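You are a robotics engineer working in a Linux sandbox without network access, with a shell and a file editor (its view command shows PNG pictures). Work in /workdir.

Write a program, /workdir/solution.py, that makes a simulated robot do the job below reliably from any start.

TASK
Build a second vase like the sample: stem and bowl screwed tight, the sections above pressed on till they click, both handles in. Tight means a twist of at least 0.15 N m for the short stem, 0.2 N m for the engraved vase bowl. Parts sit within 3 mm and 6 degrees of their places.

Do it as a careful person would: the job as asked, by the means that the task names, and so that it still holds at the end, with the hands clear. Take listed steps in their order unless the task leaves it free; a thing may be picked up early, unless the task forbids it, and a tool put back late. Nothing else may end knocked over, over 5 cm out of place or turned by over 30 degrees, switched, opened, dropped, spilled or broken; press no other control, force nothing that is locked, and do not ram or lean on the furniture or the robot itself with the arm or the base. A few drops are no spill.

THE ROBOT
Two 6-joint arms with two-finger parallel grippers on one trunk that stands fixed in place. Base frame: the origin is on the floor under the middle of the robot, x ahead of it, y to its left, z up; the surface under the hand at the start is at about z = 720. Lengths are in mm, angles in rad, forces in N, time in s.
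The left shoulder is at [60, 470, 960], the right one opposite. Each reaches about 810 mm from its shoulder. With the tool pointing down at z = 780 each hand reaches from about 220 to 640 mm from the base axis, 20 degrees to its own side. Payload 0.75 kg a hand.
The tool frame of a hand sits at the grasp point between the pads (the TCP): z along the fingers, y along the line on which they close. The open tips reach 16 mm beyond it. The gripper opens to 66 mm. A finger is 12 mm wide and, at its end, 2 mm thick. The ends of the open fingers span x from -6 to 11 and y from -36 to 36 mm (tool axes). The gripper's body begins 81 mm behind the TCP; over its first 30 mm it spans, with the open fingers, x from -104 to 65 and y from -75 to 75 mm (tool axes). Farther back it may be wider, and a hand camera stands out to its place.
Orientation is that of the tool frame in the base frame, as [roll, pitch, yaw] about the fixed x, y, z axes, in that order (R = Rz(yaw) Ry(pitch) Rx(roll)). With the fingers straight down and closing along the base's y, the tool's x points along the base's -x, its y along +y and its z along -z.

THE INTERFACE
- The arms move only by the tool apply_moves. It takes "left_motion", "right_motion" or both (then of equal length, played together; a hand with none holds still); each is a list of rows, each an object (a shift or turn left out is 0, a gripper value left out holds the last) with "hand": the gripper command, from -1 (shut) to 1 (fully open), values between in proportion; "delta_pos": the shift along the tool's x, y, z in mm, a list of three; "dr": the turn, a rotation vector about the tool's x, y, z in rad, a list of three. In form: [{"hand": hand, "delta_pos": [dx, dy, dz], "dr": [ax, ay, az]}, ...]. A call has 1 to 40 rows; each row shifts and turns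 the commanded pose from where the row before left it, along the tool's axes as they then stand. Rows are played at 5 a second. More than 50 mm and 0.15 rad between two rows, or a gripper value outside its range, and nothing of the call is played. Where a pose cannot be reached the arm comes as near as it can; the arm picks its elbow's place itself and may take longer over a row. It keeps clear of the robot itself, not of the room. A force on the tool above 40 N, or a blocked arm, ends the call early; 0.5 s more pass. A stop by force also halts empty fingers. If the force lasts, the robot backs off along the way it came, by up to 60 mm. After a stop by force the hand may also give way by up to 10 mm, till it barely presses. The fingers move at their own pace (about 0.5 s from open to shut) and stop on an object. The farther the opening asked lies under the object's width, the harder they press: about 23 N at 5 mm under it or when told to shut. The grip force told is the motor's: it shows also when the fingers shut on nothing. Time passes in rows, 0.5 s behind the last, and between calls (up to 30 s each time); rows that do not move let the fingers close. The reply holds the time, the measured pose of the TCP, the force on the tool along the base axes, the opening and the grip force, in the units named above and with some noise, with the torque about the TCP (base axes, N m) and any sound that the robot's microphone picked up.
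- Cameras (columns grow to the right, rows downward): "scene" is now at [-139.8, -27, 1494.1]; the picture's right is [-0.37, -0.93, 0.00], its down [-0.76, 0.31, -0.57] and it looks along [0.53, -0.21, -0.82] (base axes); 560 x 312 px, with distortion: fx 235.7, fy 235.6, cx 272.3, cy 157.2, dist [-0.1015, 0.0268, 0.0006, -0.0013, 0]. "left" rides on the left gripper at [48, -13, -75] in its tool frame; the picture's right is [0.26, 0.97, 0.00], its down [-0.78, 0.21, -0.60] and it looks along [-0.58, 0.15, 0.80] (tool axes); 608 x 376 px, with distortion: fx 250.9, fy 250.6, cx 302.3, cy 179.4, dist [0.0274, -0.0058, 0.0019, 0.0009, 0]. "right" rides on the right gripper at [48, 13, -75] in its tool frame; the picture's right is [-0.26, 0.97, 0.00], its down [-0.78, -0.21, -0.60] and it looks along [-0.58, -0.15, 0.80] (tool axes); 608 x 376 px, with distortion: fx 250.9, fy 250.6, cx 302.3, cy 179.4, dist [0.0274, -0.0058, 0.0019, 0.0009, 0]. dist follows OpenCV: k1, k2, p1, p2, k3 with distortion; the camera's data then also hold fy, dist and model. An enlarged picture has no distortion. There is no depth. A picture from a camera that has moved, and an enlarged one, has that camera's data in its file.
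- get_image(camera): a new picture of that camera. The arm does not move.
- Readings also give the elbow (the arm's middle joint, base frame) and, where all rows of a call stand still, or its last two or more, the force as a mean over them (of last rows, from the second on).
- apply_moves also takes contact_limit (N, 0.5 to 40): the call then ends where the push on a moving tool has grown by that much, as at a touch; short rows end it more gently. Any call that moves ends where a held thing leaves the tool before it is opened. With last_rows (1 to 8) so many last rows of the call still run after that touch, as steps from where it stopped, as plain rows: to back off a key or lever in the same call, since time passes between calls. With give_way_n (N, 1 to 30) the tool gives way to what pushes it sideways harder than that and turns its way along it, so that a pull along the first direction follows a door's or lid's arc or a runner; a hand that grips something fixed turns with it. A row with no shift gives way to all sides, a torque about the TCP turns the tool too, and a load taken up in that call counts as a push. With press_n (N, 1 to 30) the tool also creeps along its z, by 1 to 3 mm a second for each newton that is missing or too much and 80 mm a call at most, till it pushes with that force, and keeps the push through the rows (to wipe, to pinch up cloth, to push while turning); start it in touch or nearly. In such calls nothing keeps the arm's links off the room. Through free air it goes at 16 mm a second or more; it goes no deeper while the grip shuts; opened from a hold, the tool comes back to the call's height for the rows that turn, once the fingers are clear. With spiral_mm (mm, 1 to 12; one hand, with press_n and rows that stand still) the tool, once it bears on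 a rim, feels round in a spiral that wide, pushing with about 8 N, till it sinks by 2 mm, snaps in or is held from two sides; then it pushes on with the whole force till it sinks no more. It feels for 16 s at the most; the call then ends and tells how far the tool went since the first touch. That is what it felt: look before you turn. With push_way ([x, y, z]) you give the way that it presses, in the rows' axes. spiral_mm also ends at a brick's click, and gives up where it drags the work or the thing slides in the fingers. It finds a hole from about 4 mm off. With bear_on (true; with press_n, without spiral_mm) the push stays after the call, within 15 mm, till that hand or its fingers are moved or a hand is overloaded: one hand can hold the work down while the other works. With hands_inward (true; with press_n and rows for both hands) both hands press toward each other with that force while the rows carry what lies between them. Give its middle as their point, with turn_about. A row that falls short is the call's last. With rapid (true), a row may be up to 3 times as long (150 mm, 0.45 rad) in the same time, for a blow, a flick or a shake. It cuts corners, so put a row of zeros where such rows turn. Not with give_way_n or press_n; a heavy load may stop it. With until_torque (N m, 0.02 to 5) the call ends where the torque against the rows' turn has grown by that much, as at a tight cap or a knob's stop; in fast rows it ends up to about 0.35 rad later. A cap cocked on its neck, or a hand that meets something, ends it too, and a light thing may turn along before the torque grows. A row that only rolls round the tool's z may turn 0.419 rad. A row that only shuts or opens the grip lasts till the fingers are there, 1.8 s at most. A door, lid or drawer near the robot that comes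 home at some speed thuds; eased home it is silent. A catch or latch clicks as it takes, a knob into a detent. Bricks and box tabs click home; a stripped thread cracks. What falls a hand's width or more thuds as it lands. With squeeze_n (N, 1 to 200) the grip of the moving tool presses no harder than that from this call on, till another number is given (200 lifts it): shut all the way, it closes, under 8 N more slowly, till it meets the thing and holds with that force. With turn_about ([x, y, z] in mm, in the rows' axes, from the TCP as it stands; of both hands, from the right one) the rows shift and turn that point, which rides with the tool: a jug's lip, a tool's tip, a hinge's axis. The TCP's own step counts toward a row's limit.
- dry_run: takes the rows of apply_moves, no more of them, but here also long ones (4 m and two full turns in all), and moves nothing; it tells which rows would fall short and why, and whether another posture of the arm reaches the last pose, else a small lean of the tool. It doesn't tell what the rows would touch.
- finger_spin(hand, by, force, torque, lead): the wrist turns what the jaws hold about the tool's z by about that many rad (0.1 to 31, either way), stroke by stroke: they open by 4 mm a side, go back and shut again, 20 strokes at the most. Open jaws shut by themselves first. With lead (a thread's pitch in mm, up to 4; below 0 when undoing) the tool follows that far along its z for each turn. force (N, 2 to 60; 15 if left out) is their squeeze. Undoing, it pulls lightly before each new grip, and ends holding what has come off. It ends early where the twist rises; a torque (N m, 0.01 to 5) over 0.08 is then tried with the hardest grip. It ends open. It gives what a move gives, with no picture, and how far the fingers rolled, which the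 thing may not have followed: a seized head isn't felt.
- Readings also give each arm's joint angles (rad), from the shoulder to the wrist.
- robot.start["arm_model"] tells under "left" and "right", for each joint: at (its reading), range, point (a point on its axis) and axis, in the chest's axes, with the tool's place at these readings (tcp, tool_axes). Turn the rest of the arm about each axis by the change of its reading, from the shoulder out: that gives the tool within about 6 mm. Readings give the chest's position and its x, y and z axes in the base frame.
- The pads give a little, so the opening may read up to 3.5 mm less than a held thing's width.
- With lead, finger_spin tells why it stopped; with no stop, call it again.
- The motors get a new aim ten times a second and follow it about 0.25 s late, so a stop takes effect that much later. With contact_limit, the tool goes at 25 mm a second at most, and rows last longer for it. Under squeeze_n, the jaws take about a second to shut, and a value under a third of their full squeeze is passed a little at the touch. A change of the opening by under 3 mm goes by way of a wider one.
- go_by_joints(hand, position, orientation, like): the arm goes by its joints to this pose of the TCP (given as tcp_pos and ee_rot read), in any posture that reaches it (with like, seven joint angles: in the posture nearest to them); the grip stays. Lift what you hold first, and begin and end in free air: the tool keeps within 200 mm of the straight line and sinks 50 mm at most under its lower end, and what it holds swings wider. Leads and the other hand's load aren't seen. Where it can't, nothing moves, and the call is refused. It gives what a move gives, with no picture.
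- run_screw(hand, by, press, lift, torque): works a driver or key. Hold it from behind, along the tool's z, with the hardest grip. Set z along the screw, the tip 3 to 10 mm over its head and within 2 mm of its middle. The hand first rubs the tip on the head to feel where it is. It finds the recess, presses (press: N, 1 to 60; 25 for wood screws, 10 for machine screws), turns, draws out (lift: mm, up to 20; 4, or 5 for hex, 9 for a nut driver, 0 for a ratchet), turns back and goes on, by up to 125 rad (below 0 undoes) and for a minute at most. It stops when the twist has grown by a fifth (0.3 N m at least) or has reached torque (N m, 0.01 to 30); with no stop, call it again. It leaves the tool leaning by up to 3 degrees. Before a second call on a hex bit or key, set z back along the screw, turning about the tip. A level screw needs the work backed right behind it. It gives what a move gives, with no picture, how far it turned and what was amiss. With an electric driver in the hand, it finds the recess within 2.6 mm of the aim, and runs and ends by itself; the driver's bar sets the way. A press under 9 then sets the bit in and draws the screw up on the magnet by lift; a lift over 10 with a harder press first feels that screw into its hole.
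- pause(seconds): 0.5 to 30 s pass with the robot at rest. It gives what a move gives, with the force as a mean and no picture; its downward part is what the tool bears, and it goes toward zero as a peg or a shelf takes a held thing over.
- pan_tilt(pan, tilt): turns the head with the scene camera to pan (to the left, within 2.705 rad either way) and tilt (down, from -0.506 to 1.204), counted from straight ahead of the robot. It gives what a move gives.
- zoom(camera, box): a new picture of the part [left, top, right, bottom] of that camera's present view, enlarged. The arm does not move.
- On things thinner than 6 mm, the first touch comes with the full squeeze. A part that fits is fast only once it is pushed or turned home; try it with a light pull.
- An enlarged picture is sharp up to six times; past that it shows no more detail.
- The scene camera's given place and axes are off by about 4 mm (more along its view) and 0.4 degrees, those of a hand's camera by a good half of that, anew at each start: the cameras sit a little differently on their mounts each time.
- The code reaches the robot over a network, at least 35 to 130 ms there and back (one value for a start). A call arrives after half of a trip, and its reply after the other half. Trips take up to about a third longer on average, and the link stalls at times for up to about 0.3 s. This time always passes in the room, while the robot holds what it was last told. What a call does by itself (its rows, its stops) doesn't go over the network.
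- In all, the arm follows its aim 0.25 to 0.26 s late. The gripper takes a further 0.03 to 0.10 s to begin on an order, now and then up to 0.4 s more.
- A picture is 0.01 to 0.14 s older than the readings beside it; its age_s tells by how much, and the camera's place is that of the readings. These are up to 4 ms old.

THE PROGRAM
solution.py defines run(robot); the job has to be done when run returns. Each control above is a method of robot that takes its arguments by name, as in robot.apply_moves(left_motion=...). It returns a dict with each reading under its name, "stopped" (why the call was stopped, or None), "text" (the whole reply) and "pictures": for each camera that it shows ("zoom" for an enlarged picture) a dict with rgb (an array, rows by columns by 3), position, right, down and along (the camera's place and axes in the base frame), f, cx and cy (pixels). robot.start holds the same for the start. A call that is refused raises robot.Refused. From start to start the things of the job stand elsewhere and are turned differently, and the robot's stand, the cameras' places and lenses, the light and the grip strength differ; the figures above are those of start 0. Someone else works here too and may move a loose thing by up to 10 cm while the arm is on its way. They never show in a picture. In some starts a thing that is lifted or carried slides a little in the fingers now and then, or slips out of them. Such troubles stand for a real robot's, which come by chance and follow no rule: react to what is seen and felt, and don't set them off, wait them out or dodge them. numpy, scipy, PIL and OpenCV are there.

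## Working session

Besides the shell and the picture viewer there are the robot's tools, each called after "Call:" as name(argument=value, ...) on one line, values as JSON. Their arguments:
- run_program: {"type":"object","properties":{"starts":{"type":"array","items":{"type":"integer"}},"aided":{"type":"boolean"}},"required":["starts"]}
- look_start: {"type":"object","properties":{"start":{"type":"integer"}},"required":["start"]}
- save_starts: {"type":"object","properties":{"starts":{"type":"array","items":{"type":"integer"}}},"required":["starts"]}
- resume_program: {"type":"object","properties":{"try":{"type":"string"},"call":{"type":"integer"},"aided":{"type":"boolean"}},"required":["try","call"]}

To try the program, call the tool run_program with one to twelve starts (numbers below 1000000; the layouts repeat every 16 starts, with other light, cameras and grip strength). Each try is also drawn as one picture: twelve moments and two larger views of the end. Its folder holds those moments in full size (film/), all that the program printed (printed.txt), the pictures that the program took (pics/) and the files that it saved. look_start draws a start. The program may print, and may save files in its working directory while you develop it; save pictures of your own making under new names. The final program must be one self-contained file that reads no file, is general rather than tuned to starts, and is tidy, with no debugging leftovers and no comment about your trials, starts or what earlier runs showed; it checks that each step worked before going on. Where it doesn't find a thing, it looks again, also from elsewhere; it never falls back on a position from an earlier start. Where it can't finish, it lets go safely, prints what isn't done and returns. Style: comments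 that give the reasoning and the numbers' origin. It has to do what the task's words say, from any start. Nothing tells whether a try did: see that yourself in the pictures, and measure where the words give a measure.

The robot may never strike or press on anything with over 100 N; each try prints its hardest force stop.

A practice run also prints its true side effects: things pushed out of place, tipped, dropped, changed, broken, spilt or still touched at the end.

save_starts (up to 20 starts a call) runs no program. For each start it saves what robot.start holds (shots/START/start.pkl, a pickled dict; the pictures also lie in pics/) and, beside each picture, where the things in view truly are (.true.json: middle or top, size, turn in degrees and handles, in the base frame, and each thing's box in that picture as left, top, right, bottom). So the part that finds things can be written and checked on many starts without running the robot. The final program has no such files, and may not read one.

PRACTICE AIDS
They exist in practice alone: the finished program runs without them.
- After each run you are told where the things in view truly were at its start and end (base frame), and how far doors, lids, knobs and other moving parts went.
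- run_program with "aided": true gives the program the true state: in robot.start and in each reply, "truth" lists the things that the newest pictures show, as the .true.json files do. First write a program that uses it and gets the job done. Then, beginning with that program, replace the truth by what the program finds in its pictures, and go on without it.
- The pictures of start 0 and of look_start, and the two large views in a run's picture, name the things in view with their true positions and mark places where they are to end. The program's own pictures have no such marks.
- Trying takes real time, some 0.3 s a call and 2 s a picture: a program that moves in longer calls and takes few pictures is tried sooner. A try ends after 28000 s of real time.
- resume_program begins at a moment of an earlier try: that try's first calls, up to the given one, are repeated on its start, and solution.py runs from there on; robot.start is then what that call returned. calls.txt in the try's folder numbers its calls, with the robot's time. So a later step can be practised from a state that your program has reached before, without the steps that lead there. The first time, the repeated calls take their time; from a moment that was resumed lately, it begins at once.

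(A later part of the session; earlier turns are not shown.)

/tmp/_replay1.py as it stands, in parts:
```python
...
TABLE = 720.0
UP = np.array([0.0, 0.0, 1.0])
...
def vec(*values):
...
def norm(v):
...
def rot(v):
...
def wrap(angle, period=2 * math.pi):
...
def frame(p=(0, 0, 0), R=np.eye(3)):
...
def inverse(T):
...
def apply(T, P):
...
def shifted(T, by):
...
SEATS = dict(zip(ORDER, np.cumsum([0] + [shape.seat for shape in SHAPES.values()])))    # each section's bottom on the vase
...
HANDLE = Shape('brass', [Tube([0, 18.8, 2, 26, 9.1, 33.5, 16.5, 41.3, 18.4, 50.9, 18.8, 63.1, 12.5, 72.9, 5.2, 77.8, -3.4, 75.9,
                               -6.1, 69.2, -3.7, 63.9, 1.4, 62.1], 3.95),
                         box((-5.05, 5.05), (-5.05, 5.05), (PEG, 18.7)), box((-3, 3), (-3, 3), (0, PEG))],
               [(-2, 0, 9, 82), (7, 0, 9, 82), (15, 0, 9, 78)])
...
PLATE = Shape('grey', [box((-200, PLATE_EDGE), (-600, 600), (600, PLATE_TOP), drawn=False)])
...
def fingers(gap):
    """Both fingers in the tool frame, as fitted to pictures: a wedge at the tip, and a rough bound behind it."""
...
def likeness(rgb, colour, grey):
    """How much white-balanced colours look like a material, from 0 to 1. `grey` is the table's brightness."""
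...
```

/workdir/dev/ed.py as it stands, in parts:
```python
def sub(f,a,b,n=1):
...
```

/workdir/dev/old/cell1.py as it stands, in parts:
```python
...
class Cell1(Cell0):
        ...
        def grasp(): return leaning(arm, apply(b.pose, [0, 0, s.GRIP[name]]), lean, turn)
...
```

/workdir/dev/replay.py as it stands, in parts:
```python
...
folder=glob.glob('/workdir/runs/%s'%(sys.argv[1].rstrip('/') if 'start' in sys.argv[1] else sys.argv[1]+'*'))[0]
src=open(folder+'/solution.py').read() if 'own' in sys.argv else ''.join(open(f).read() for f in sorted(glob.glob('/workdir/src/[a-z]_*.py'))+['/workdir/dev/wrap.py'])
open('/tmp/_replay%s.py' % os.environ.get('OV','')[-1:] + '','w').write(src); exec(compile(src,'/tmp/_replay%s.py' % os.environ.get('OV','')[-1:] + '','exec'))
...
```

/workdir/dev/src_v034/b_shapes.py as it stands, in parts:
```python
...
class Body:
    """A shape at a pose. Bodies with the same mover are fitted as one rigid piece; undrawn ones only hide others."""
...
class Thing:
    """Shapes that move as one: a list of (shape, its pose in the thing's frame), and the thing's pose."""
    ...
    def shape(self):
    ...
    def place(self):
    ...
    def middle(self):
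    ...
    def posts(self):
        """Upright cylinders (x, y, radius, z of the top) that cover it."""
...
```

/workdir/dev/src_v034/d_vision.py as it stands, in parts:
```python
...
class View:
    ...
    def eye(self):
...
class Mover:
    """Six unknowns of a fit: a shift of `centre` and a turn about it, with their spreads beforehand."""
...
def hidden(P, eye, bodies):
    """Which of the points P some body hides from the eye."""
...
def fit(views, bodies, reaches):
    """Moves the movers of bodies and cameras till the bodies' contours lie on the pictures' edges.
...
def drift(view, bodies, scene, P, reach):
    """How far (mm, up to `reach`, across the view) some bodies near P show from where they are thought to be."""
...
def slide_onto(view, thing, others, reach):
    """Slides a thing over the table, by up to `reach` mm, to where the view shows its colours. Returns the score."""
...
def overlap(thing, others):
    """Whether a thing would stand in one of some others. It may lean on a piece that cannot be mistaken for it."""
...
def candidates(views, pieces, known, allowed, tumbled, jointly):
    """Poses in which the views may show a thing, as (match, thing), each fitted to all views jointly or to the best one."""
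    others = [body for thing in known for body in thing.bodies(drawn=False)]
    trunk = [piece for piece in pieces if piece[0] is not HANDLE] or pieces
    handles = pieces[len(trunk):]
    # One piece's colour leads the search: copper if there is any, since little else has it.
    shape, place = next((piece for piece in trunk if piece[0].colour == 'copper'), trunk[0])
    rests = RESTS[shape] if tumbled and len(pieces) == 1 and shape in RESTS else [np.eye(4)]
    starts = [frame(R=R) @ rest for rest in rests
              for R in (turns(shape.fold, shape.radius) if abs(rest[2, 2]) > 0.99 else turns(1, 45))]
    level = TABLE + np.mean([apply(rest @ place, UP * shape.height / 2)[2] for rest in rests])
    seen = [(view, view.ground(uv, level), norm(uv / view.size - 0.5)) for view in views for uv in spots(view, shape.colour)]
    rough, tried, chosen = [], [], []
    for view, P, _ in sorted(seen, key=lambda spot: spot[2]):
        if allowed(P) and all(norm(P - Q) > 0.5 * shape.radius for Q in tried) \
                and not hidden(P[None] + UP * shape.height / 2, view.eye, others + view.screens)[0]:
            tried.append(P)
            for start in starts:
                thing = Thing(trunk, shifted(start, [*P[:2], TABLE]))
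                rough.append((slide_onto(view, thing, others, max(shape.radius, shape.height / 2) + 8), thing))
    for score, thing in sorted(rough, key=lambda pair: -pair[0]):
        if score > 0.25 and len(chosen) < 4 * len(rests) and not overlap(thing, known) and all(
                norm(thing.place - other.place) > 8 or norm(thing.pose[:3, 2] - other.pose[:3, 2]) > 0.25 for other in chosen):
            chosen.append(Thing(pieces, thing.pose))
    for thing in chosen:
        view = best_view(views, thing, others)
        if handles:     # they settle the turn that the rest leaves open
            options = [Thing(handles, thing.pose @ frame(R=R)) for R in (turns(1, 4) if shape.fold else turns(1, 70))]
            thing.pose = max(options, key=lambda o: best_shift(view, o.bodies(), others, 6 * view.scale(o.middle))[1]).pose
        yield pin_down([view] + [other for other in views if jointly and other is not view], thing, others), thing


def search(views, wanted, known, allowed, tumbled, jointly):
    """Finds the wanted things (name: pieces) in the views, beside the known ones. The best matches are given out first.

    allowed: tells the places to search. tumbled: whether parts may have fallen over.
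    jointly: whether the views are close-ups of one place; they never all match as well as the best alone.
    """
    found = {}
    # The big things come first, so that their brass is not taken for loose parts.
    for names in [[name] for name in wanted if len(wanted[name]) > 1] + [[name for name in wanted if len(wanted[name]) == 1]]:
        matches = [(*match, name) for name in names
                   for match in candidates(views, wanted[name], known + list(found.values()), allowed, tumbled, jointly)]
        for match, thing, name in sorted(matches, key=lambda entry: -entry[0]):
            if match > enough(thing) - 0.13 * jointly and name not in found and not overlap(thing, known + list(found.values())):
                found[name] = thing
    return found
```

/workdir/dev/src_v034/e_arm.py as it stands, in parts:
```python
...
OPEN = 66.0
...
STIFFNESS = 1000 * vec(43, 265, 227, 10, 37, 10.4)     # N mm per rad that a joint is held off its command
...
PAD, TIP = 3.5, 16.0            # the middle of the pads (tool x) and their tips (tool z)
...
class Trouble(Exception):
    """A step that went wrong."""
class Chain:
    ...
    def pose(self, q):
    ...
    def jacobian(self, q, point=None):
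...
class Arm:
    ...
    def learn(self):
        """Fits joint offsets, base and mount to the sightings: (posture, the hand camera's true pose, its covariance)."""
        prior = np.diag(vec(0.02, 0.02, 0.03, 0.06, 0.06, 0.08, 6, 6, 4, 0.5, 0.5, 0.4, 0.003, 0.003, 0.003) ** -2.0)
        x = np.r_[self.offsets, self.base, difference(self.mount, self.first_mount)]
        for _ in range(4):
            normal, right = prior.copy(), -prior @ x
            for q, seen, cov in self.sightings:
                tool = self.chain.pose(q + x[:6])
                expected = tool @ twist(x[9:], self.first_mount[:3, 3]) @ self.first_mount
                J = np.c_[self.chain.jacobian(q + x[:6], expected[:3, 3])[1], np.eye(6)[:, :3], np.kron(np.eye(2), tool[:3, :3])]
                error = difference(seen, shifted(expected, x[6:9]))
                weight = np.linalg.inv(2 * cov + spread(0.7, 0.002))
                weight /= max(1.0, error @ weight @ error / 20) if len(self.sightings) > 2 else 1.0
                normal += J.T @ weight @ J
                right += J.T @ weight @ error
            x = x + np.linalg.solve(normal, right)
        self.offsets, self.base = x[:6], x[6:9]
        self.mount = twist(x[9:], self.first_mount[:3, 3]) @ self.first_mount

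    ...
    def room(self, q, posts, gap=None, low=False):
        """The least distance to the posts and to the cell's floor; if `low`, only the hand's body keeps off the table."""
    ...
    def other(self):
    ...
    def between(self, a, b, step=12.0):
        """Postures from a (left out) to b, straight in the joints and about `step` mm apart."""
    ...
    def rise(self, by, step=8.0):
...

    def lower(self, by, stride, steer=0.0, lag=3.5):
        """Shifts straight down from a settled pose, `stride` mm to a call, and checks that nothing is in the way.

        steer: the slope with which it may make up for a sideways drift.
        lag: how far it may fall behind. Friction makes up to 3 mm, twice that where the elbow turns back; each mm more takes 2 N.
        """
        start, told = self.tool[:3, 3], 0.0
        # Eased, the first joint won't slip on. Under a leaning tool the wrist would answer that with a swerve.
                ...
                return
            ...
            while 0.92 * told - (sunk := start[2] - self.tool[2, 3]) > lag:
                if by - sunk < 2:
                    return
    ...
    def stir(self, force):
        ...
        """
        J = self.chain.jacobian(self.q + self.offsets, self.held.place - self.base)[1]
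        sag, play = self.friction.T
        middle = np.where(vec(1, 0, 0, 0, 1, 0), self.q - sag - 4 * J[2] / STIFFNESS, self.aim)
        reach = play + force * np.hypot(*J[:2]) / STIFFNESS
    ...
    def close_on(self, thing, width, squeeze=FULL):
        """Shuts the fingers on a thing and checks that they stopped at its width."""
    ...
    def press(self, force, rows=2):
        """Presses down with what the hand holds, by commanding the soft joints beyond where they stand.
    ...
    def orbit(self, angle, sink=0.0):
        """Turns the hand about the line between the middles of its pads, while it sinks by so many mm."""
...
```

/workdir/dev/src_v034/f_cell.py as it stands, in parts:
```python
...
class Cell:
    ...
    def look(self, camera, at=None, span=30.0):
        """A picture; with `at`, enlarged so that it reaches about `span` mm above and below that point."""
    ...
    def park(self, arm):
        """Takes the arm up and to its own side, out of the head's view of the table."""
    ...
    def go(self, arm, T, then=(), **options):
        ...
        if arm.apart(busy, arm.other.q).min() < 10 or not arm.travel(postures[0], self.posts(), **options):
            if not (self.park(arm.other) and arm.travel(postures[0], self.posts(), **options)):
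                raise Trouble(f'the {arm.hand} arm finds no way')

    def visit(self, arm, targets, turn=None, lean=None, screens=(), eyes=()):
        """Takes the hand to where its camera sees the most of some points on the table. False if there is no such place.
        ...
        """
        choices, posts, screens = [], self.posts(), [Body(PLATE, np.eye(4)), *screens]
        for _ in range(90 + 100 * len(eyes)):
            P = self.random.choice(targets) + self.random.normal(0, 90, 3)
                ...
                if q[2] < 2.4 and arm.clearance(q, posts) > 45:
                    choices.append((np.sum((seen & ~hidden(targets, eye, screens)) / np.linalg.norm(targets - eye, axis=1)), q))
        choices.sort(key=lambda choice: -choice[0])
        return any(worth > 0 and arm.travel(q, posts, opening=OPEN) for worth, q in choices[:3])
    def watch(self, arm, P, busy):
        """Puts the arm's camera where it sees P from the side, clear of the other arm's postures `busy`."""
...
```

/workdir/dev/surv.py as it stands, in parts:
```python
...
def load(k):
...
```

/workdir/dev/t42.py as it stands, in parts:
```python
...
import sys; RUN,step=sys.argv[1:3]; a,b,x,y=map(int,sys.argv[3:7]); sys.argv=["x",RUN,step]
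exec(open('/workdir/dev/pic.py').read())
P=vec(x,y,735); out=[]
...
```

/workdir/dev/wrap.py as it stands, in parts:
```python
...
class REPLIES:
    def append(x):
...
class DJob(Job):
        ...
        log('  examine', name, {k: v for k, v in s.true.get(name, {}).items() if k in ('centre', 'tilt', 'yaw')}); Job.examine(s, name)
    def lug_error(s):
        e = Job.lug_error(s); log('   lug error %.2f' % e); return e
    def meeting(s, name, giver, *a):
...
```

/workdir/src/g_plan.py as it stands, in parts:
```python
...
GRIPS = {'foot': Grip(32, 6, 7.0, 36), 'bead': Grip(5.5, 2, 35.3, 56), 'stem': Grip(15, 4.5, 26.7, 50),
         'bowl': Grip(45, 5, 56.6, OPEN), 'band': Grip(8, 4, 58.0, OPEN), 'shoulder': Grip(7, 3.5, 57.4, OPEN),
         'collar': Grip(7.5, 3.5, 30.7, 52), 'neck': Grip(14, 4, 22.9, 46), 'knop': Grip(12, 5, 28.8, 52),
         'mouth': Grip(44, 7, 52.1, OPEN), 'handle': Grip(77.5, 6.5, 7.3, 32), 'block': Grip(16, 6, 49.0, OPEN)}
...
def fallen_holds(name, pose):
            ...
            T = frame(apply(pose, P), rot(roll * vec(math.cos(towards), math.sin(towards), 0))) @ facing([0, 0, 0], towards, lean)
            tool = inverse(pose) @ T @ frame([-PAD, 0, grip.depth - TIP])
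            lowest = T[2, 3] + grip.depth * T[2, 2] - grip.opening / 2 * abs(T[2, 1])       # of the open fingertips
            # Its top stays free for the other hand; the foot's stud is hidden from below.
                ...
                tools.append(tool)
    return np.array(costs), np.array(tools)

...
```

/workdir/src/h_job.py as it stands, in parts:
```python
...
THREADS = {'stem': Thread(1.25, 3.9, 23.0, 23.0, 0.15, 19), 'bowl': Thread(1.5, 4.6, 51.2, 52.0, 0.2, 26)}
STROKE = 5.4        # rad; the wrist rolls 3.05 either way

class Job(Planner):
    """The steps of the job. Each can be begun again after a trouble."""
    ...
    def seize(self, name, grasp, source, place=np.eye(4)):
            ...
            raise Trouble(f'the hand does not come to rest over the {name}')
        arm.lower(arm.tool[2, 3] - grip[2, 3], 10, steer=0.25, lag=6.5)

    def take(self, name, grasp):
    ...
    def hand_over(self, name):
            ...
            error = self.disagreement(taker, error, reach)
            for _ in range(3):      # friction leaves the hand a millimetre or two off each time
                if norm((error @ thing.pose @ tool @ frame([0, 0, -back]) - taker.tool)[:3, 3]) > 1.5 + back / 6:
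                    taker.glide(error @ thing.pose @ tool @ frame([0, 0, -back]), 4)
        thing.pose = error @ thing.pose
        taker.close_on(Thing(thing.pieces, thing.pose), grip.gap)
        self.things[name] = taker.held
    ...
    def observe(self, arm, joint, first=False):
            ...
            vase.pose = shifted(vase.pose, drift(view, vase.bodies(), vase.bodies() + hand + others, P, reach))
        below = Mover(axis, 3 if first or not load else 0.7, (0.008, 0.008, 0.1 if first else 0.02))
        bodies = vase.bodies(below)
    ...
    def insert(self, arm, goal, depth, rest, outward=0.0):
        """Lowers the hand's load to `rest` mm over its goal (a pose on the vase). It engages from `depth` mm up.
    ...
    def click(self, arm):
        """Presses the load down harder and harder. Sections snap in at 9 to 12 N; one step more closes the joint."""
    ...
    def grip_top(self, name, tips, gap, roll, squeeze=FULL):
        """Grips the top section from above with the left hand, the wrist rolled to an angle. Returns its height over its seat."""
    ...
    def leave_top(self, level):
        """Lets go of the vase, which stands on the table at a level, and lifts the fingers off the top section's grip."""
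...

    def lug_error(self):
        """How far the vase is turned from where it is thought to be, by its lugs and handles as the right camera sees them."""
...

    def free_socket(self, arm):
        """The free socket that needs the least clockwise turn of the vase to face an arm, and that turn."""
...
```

```bash
cd /workdir; awk '$1>=676 && $1<=700' runs/036_start48/log.txt | cut -c1-250; cat dev/ed.py; sed -n 1,97p src/a_geom.py | grep -n "^def \|^[A-Z]" ; sed -n '/^class Shape/,$p' src/b_shapes.py; sed -n 1,40p src/e_arm.py
```

```text
 678 1492    lug error 0.17
 678 1492   take handle right lean -0.69 cost 2.8
 680 1502    confirm handle True match 0.96 moved [ 1.1  0.7 -0. ] err 
 683 1507       settle 3 calls [-0.64  0.48 -2.1 ] [-0.2  0.  -0.2] elbow 1.39
 693 1518       lower 42.1 [-0.86 -0.6   1.29] F [-13.9 -10.6  18.6]
 694 1519 # apply_moves stops so far: 1, the hardest at 40 N | stopped in row 1 (right hand): the force on the tool passed its limit at 40 N (the readings are from after the stop); the commanded pose is now the measured one
 695 1520 # go_by_joints stops so far: 1, the hardest at 40 N
 695 1520       close gap 15.0 of 7.3 hold None
 695 1520  TROUBLE the right arm stopped: stopped in row 1 (right hand): the force on the tool passed its limit at 40 N (the readings are from after the stop); the commanded pose is now the measured one play < close_on < close_on < take < add_handle 
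 695 1520  RECOVER
 696 1522 # apply_moves stops so far: 1, the hardest at 40 N
 697 1525 # apply_moves stops so far: 1, the hardest at 40 N
 698 1534 # apply_moves stops so far: 1, the hardest at 40 N
 699 1535 # apply_moves stops so far: 1, the hardest at 40 N
 700 1544 # apply_moves stops so far: 1, the hardest at 40 N
def sub(f,a,b,n=1):
    f='/workdir/'+f; s=open(f).read(); assert s.count(a)>=1,(f,a); assert n!=1 or s.count(a)==1,(f,a,s.count(a)); open(f,'w').write(s.replace(a,b))
def between(f,a,b,new):
    "replaces from the start of a up to (not including) b"
    f='/workdir/'+f; s=open(f).read(); assert s.count(a)==1,(f,a,s.count(a)); i=s.index(a); j=len(s) if b is None else s.index(b,i+1); open(f,'w').write(s[:i]+new+s[j:])
14:TABLE = 720.0
15:UP = np.array([0.0, 0.0, 1.0])
16:DOWN = np.diag([-1.0, 1.0, -1.0])       # tool axes with the fingers straight down
21:def vec(*values):
25:def norm(v):
29:def unit(v):
33:def rot(v):
37:def rotvec(R):
41:def wrap(angle, period=2 * math.pi):
45:def frame(p=(0, 0, 0), R=np.eye(3)):
51:def inverse(T):
55:def apply(T, P):
59:def shifted(T, by):
63:def placed(balls, T):
69:def twist(x, centre):
75:def difference(A, B):
80:def swing(a, b):
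86:def upright(T, about):
91:def heading(v):
95:def facing(P, towards, lean=0.0, turn=0.0):
class Shape:
    """Solids of one colour. Its frame has z up from the middle of its bottom face.

    pillars: upright cylinders (x, y, radius, top) that cover it, for keeping clear.
    seat: the height of the face on which the next section comes to rest.
    fold: how many turns about its axis look alike (0: all).
    """

    def __init__(self, colour, solids, pillars=(), seat=0.0, fold=1):
        self.colour, self.solids, self.seat, self.fold = colour, solids, seat, fold
        self.pillars = np.reshape(np.array(pillars, float), (-1, 4))
        self.radius = (np.hypot(*self.pillars[:, :2].T) + self.pillars[:, 2]).max(initial=0)
        self.height = self.pillars[:, 3].max(initial=0)
        self.middle = np.mean([solid.centre for solid in solids], axis=0)
        self.bound = max(norm(solid.centre - self.middle) + solid.bound for solid in solids)
        counts = (self.pillars[:, 3] / self.pillars[:, 2] / 2).astype(int) + 1      # of balls (centre, radius) to a pillar
        self.balls = np.array([(x, y, top * (k + 0.5) / count, math.hypot(radius, top / count / 2))
                               for (x, y, radius, top), count in zip(self.pillars, counts) for k in range(count)])

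    def lowest(self, R):
        """The height of its lowest point over its frame's origin, when it is turned by R."""
        return min((solid.corners @ R[2]).min() for solid in self.solids)


class Body:
    """A shape at a pose. Bodies with the same mover are fitted as one rigid piece; undrawn ones only hide others."""

    def __init__(self, shape, pose, mover=None, drawn=True):
        self.shape, self.pose, self.mover, self.drawn = shape, pose, mover, drawn


class Thing:
    """Shapes that move as one: a list of (shape, its pose in the thing's frame), and the thing's pose."""

    def __init__(self, pieces, pose):
        self.pieces, self.pose = list(pieces), pose

    @property
    def shape(self):
        return self.pieces[0][0]

    @property
    def place(self):
        return self.pose[:3, 3]

    @property
    def middle(self):
        return apply(self.pose @ self.pieces[0][1], [0, 0, self.shape.height / 2])

    @property
    def tilted(self):
        return self.pose[2, 2] < 0.99

    @property
    def fallen(self):
        return self.pose[2, 2] < 0.85

    @property
    def perched(self):
        """Whether it stands on the vase instead of the table."""
        return not self.fallen and self.place[2] > TABLE + 18

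    def stand(self, level):
        """Notes that it has been let go of, and stands upright at that level."""
        self.pose = frame([*self.place[:2], level], upright(self.pose, self.place)[:3, :3])

    def bodies(self, mover=None, drawn=True):
        return [Body(shape, self.pose @ place, mover, drawn) for shape, place in self.pieces]

    def posts(self):
        """Upright cylinders (x, y, radius, z of the top) that cover it."""
        if self.fallen:
            return [(x, y, radius, z + radius) for x, y, z, radius in placed(self.shape.balls, self.pose)]
        return [(*apply(body.pose, [x, y, 0])[:2], radius, body.pose[2, 3] + top)
                for body in self.bodies() for x, y, radius, top in body.shape.pillars]


# ---------------------------------------------------------------- arms

JOINTS = [0, 1, 3, 4, 5, 6]     # the third of the seven readings is no joint
OPEN = 66.0
FULL = 200      # the squeeze that stands for no limit
# A joint comes to rest at its command + SAG - PLAY after rising and at + SAG + PLAY after
# falling (rad; friction and gravity, measured with steps in free air). Every move refines both.
SAG = 0.001 * vec(0, 18, 9, -0.5, 0.5, 0)
PLAY = 0.001 * vec(5.5, 12.5, 7.5, 2.5, 2.5, 5.5)
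SCATTER = 0.001 * vec(1.3, 1.5, 2.2, 2.5, 3.5, 3.0)     # of that rest, from move to move
STIFFNESS = 1000 * vec(43, 265, 227, 10, 37, 10.4)     # N mm per rad that a joint is held off its command
# Balls (centre in the tool frame, radius) that cover the hand: rail, housing, camera, wrist.
HAND_BALLS = np.array([(0, y, -106, 33) for y in (-52, -18, 18, 52)] + [
    (-78, 0, -108, 35), (-42, 0, -122, 25), (51, 0, -79, 25), (0, 0, -152, 35), (0, 0, -200, 42)], float)
# The same for one finger, with y counted outward from its pad.
FINGER_BALLS = np.array([(3.5, 1, 11, 7), (2, 4, -1, 10), (-6, 9, -14, 10), (8, 9, -14, 10), (-9, 13, -30, 13), (9, 13, -30, 13),
                         (-9, 17, -54, 18), (17, 17, -52, 18)], float)
PAD, TIP = 3.5, 16.0            # the middle of the pads (tool x) and their tips (tool z)
SWEEP = vec(550, 550, 450, 200, 200, 110)       # how far each joint moves the hand, in mm per rad


class Trouble(Exception):
    """A step that went wrong."""


class Chain:
    """The kinematics of one arm, from the robot's own model."""

    def __init__(self, start, hand):
        model = start['arm_model'][hand]
        chest = frame(start['chest position'], Rotation.from_matrix(np.transpose(start['chest axes'])).as_matrix())
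        self.at, self.range = np.array(model['at'])[JOINTS], np.array(model['range'])[JOINTS]
        self.points = apply(chest, np.array(model['point'])[JOINTS])
        self.axes = unit(np.array(model['axis'])[JOINTS] @ chest[:3, :3].T)
        self.tool = chest @ frame(model['tcp'], Rotation.from_matrix(np.transpose(model['tool_axes'])).as_matrix())
        self.shoulder = self.points[1]
        self.upper, self.fore = norm(self.points[2] - self.points[1]), norm(self.points[4] - self.points[2])
        self.wrist = norm(self.tool[:3, 3] - self.points[4])
```

```bash
cd /workdir/dev; cat > /tmp/e1.py <<'EOF'
import sys; sys.path.insert(0,'/workdir/dev')
from ed import *
# A1: candidates per rest
sub('src/d_vision.py','''    starts = [frame(R=R) @ rest for rest in rests
''','''    starts = [(k, frame(R=R) @ rest) for k, rest in enumerate(rests)
''')
between('src/d_vision.py','''            for start in starts:
''','''    for thing in chosen:
''','''            for k, start in starts:
                thing = Thing(trunk, shifted(start, [*P[:2], TABLE]))
                rough.append((slide_onto(view, thing, others, max(shape.radius, shape.height / 2) + 8), k, thing))
    for score, k, thing in sorted(rough, key=lambda entry: -entry[0]):
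        if score > 0.25 and room[k] and not overlap(thing, known) and all(
                norm(thing.place - other.place) > 8 or norm(thing.pose[:3, 2] - other.pose[:3, 2]) > 0.25 for other in chosen):
            chosen.append(Thing(pieces, thing.pose))
            room[k] -= 1
''')
sub('src/d_vision.py','rough, tried, chosen = [], [], []','rough, tried, chosen, room = [], [], [], [4] * len(rests)')
# A2: upright bonus
sub('src/d_vision.py','''        for match, thing, name in sorted(matches, key=lambda entry: -entry[0]):
''','''        # Round parts look much the same however they lie, and most land on their base.
        for match, thing, name in sorted(matches, key=lambda entry: 0.08 * entry[1].tilted - entry[0]):
''')
# A3: own fingers
sub('src/f_cell.py','''        choices, posts, screens = [], self.posts(), [Body(PLATE, np.eye(4)), *screens]
''','''        choices, posts, screens, own = [], self.posts(), [Body(PLATE, np.eye(4)), *screens], fingers(OPEN)
''')
sub('src/f_cell.py','''                    choices.append((np.sum((seen & ~hidden(targets, eye, screens)) / np.linalg.norm(targets - eye, axis=1)), q))
''','''                    seen &= ~hidden(targets, eye, screens + [Body(own, T)])
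                    choices.append((np.sum(seen / np.linalg.norm(targets - eye, axis=1)), q))
''')
sub('src/f_cell.py','''        self.park(arm.other)
        for _ in range(3):
            if self.visit(arm, thing.middle[None], screens''','''        points = thing.middle + thing.shape.bound * np.array([(0, 0, 0), (1, 0, 0), (-1, 0, 0), (0, 1, 0), (0, -1, 0)])
        self.park(arm.other)
        for _ in range(3):
            if self.visit(arm, points, screens''')
# A4: meeting the table
sub('src/e_arm.py','def lower(self, by, stride, steer=0.0, lag=3.5):','def lower(self, by, stride, steer=0.0, lag=3.5, short=2.0):')
sub('src/e_arm.py','''each mm more takes 2 N.
''','''each mm more takes 2 N.
        short: how far from its end it may be held up.
''')
sub('src/e_arm.py','if by - sunk < 2:','if by - sunk < short:')
sub('src/e_arm.py','''        J = self.chain.jacobian(self.q + self.offsets, self.held.place - self.base)[1]
        aim = self.q - self.friction[:, 0] - J[2] * force / STIFFNESS
''','''        J = self.chain.jacobian(self.q + self.offsets, None if self.held is None else self.held.place - self.base)[1]
        aim = self.q - self.friction[:, 0] - J[2] * force / STIFFNESS
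''')
sub('src/h_job.py','''        arm.lower(arm.tool[2, 3] - grip[2, 3], 10, steer=0.25, lag=6.5)
''','''        arm.lower(arm.tool[2, 3] - grip[2, 3], 10, steer=0.25, lag=6.5, short=5 if thing.fallen else 2)
        if thing.fallen:        # the fingertips may have met the table
            arm.press(0)
''')
between('src/g_plan.py','''            tool = inverse(pose) @ T @ frame([-PAD, 0, grip.depth - TIP])
''','''    return np.array(costs), np.array(tools)''','''            # How far the corners of the open fingertips, which are 10 mm wide, would have to come up to clear the table.
            lift = max(TABLE + 0.5 - T[2] @ vec(0, 0, grip.depth, 1) + np.abs(T[2, :2]) @ vec(5, grip.opening / 2), 0)
            tool = inverse(pose) @ shifted(T, UP * lift) @ frame([-PAD, 0, grip.depth - TIP])
            # Its top stays free for the other hand; the foot's stud is hidden from below.
            if -0.35 < tool[2, 2] < (0.3 if name == 'foot' else 1.1) and (roll == 0 or lift == 0 and pose[2, 2] > -0.95):
                costs.append(2 * abs(lean) + lift / 3)
                tools.append(tool)
''')
# A5, A6: lugs
between('src/h_job.py','    def lug_error(self):','    def free_socket(self, arm):','''    def lug_error(self, views, others=()):
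        """How far the vase is turned from where it is thought to be, by its lugs and handles in some views."""
        vase, fits = self.vase, []
        for angle in np.arange(-15, 16) * 0.2:
            mover = Mover(apply(vase.pose, UP * LUGS_LEVEL), 2, (0.01, 0.01, 0.1))
            bodies = [Body(shape, vase.pose @ frame(R=rot(UP * angle)) @ place, mover, shape.fold in (1, 2)) for shape, place in vase.pieces]
            points, found = fit([(view, None) for view in views], [*bodies, *others], (3, 1.5, 1))[:len(bodies)].sum(0)
            fits.append((found - 0.55 * points - 3 * abs(angle), angle + mover.x[5]))     # a wrong outline finds edges at 4 points in 10
        return max(fits)[1]

    def lug_view(self):
        """A picture of the vase's lugs and handles from the right camera."""
        P, bodies = apply(self.vase.pose, UP * LUGS_LEVEL), self.vase.bodies()
        if not (self.watch(self.right, P, self.left.q) or self.park(self.left) and self.watch(self.right, P, self.left.q)):
            raise Trouble('the right camera gets no view of the vase')
        view = self.look('right', P, 70)
        view.pose = shifted(view.pose, -drift(view, bodies, bodies, P, 12))
        return view

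    def turn_vase(self, angle):
        """Turns the vase by its mouth; clockwise, so that the foot's friction tightens the threads.

        The grip is light, so that the mouth can tilt in it: a firm one may lever a click joint open.
        """
        arm, grip = self.left, GRIPS['mouth']
        self.grip_top('mouth', grip.height - grip.depth, grip.gap, -angle / 2, squeeze=7)
        level, self.heard = self.vase.place[2], ''
        arm.orbit(angle)
        if 'pop' in self.heard:     # the top has turned alone: its petals are set right, and it is clicked home again
            arm.orbit(-wrap(self.lug_error([self.lug_view()]), math.pi / 4))
            arm.close_on(self.vase, grip.gap)
            self.click(arm)
        self.leave_top(level)
        arm.rise(20)

''')
sub('src/h_job.py','''STROKE = 5.4 ''','''LUGS_LEVEL = SEATS['shoulder'] + 35     # between the lugs and the handles' bows
STROKE = 5.4 ''')
sub('src/h_job.py','''            for _ in range(3):
                socket, angle = self.free_socket(self.right if grasp is None else grasp.arm.other)
                if angle > 0.3:
                    self.turn_vase(min(angle, STROKE - 1))
''','''            for _ in range(4):
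                self.vase.spin(self.lug_error([self.lug_view()]))
                socket, angle = self.free_socket(self.right if grasp is None else grasp.arm.other)
                if angle < 0.35:
                    break
                self.turn_vase(min(angle, STROKE - 1))
            else:
                raise Trouble('the vase does not turn')
''')
sub('src/h_job.py','''        below = Mover(axis, 3 if first''','''        if first and load and load[0].shape is HANDLE:
            vase.spin(self.lug_error([own, side], [Body(body.shape, body.pose, drawn=False) for body in hand]))
        below = Mover(axis, 3 if first''')
sub('src/b_shapes.py','''    def bodies(self, mover=None, drawn=True):''','''    def spin(self, angle):
        self.pose = self.pose @ frame(R=rot(UP * angle))

    def bodies(self, mover=None, drawn=True):''')
sub('dev/wrap.py','''    def lug_error(s):
        e = Job.lug_error(s)''','''    def lug_error(s, *a):
        e = Job.lug_error(s, *a)''')
EOF
python3 /tmp/e1.py; sed -n 40,95p ../src/e_arm.py; grep -n "class Tube" -A45 ../src/b_shapes.py
```

```text
        self.wrist = norm(self.tool[:3, 3] - self.points[4])

    def links(self, q):
        """The tool's pose and each joint's point and axis, for one posture or a stack of them."""
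        q = np.asarray(q)
        turns = Rotation.from_rotvec(((q - self.at)[..., None] * self.axes).reshape(-1, 3)).as_matrix().reshape(*q.shape, 3, 3)
        R, t = np.broadcast_to(np.eye(3), q.shape[:-1] + (3, 3)), np.zeros(q.shape[:-1] + (3,))
        points, axes = np.empty(q.shape + (3,)), np.empty(q.shape + (3,))
        for i in range(6):
            points[..., i, :], axes[..., i, :] = R @ self.points[i] + t, R @ self.axes[i]
            R = R @ turns[..., i, :, :]
            t = points[..., i, :] - R @ self.points[i]
        T = np.zeros(q.shape[:-1] + (4, 4))
        T[..., :3, :3], T[..., :3, 3], T[..., 3, 3] = R, t, 1
        return T @ self.tool, points, axes

    def pose(self, q):
        return self.links(q)[0]

    def jacobian(self, q, point=None):
        T, points, axes = self.links(q)
        arms = (T[..., None, :3, 3] if point is None else point) - points
        return T, np.swapaxes(np.concatenate([np.cross(axes, arms), axes], -1), -1, -2)

    def solve(self, poses, guesses):
        """The postures for a stack of poses, by Newton's method; NaN where it fails."""
        q, scale = np.array(guesses, float), vec(1, 1, 1, 200, 200, 200)
        busy = np.flatnonzero(np.isfinite(q).all(1))
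        for _ in range(16):
            if len(busy) == 0:
                break
            now, J = self.jacobian(q[busy])
            error, J = difference(poses[busy], now) * scale, J * scale[:, None]
            step = np.linalg.solve(J.swapaxes(1, 2) @ J + 1e-3 * np.eye(6), J.swapaxes(1, 2) @ error[..., None])[..., 0]
            q[busy] += step * 0.5 / np.maximum(np.abs(step).max(1, keepdims=True), 0.5)
            busy = busy[np.abs(error).max(1) > 0.1]
        q[busy] = np.nan
        return q

    def guess(self, poses):
        """Elbow-up postures near a stack of poses; NaN beyond the arm's length."""
        wrist = poses[:, :3, 3] - self.wrist * poses[:, :3, 2] - self.shoulder
        stretch = np.linalg.norm(wrist, axis=1) / (self.upper + self.fore)
        half = np.arccos(np.minimum(stretch, 1))
        slope = np.arctan2(np.hypot(wrist[:, 0], wrist[:, 1]), wrist[:, 2])
        crank = 0.197       # the elbow sits 60 mm ahead of the 300 mm upper arm
        q = np.c_[heading(wrist), slope - half - crank, 2 * half + crank, np.zeros((len(poses), 3))]
        hand = self.axes[0][2] * vec(1, 0, 0, 1, 0, 1) + vec(0, 1, 1, 0, 1, 0)      # the left arm is the right one's mirror image
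        q[:, 3:] = Rotation.from_matrix(self.pose(q * hand)[:, :3, :3].swapaxes(1, 2) @ poses[:, :3, :3]).as_euler('ZYZ')
        return np.where(stretch[:, None] < 0.997, q * hand, np.nan)


def distance(balls, posts):
    """From each ball (centre, radius) to the nearest of the posts (x, y, radius, top); below 0 inside."""
    posts = np.reshape(posts, (-1, 4))
    side = np.hypot(balls[..., 0:1] - posts[:, 0], balls[..., 1:2] - posts[:, 1]) - posts[:, 2]
99:class Tube:
100-    """A round bar bent through some points of the x-z plane."""
101-
102-    def __init__(self, points, radius, step=1.0):
103-        points = np.reshape(points, (-1, 2))
104-        run = np.r_[0, np.cumsum(np.linalg.norm(np.diff(points, axis=0), axis=1))]
105-        path = CubicSpline(run, points, bc_type='natural')(np.arange(0, run[-1], step))
106-        self.path, self.radius, self.step = np.insert(path, 1, 0, axis=1), radius, step
107-        self.along = unit(np.gradient(self.path, axis=0))
108-        self.corners = np.vstack([self.path + [0, side * radius, 0] for side in (1, -1)])
109-        self.centre = (self.path.min(0) + self.path.max(0)) / 2
110-        self.bound = np.linalg.norm(self.path - self.centre, axis=1).max() + radius
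111-
112-    def inside(self, P):
113-        result = np.abs(P[..., 1]) < self.radius
114-        result[result] = np.linalg.norm(P[result][:, None] - self.path[2:-2], axis=-1).min(1, initial=99) < self.radius
115-        return result
116-
117-    def contour(self, eye, spacing):
118-        every = max(int(round(spacing / self.step)), 1)
119-        path, along = self.path[1:-1:every], self.along[1:-1:every]
120-        side = np.cross(along, unit(eye - path))
121-        keep = np.linalg.norm(side, axis=1) > 0.4
122-        path, along, side = path[keep], along[keep], unit(side[keep])
123-        return merged([(path + sign * self.radius * side, along, sign * side, np.ones(len(path), bool))
124-                       for sign in (1, -1)])
125-
126-
127-class Wire:
128-    """A closed level line through points that lie close together: an outer rim, or a crease on a top face."""
129-
130-    def __init__(self, points, along, rim):
131-        self.corners, self.along, self.rim = points, unit(along), rim
132-        self.step = norm(points[1] - points[0])
133-        self.centre, self.bound = points.mean(0), 0.0
134-
135-    def contour(self, eye, spacing):
136-        every = max(int(round(spacing / self.step)), 1)
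137-        along = self.along[::every]
138-        out = unit(np.cross(along, UP)) if self.rim else np.broadcast_to(UP, along.shape)
139-        return self.corners[::every], along, out, np.full(len(along), self.rim)
140-
141-
142-def square(x, half, z):
143-    corners = vec(x, 0, z) + half * vec((1, 1, 0), (-1, 1, 0), (-1, -1, 0), (1, -1, 0), (1, 1, 0))
144-    points = np.concatenate([np.linspace(a, b, 25)[2:-2] for a, b in zip(corners, corners[1:])])
```

```bash
cd /workdir; export OMP_NUM_THREADS=1 OPENBLAS_NUM_THREADS=1; cat > dev/t43.py <<'EOF'
# t43.py RUN STEP CALL…: old and new brass likeness
import sys; RUN,step=sys.argv[1:3]; ks=list(map(int,sys.argv[3:])); sys.argv=['x',RUN,step]
exec(open('/workdir/dev/pic.py').read())
rows=[]
for k in ks:
    v=view(k); rgb=cv2.GaussianBlur(v.rgb,(0,0),1); r,g,b=rgb.transpose(2,0,1); light=(r+g+b)/3; y,red=(g-b)/(light+12),(r-g)/(light+12)
    old=likeness(rgb,'brass',v.grey); new=old*np.clip((y-red+0.02)/0.1,0,1)
    rows.append(np.hstack([np.clip(v.rgb,0,255)[:,:,::-1]]+[np.dstack([255*x]*3) for x in (old,new)]))
    rows[-1]=cv2.resize(rows[-1],(1500,300),interpolation=cv2.INTER_AREA)
cv2.imwrite('/tmp/like%s.png'%RUN[-2:],np.vstack(rows).astype(np.uint8))
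EOF
(OV=/tmp/ov1 python3 dev/t43.py 036_start56 13 599; OV=/tmp/ov1 python3 dev/t43.py 036_start58 14 756 ) & (OV=/tmp/ov2 python3 dev/t43.py 036_start63 13 719;  OV=/tmp/ov2 python3 dev/t43.py 036_start55 11 536); wait; python3 -c "
import cv2,numpy as np
cv2.imwrite('pics/m.png',np.vstack([cv2.imread('/tmp/like%d.png'%k) for k in (56,58,63,55)]))"
```

```text
(no output)
```

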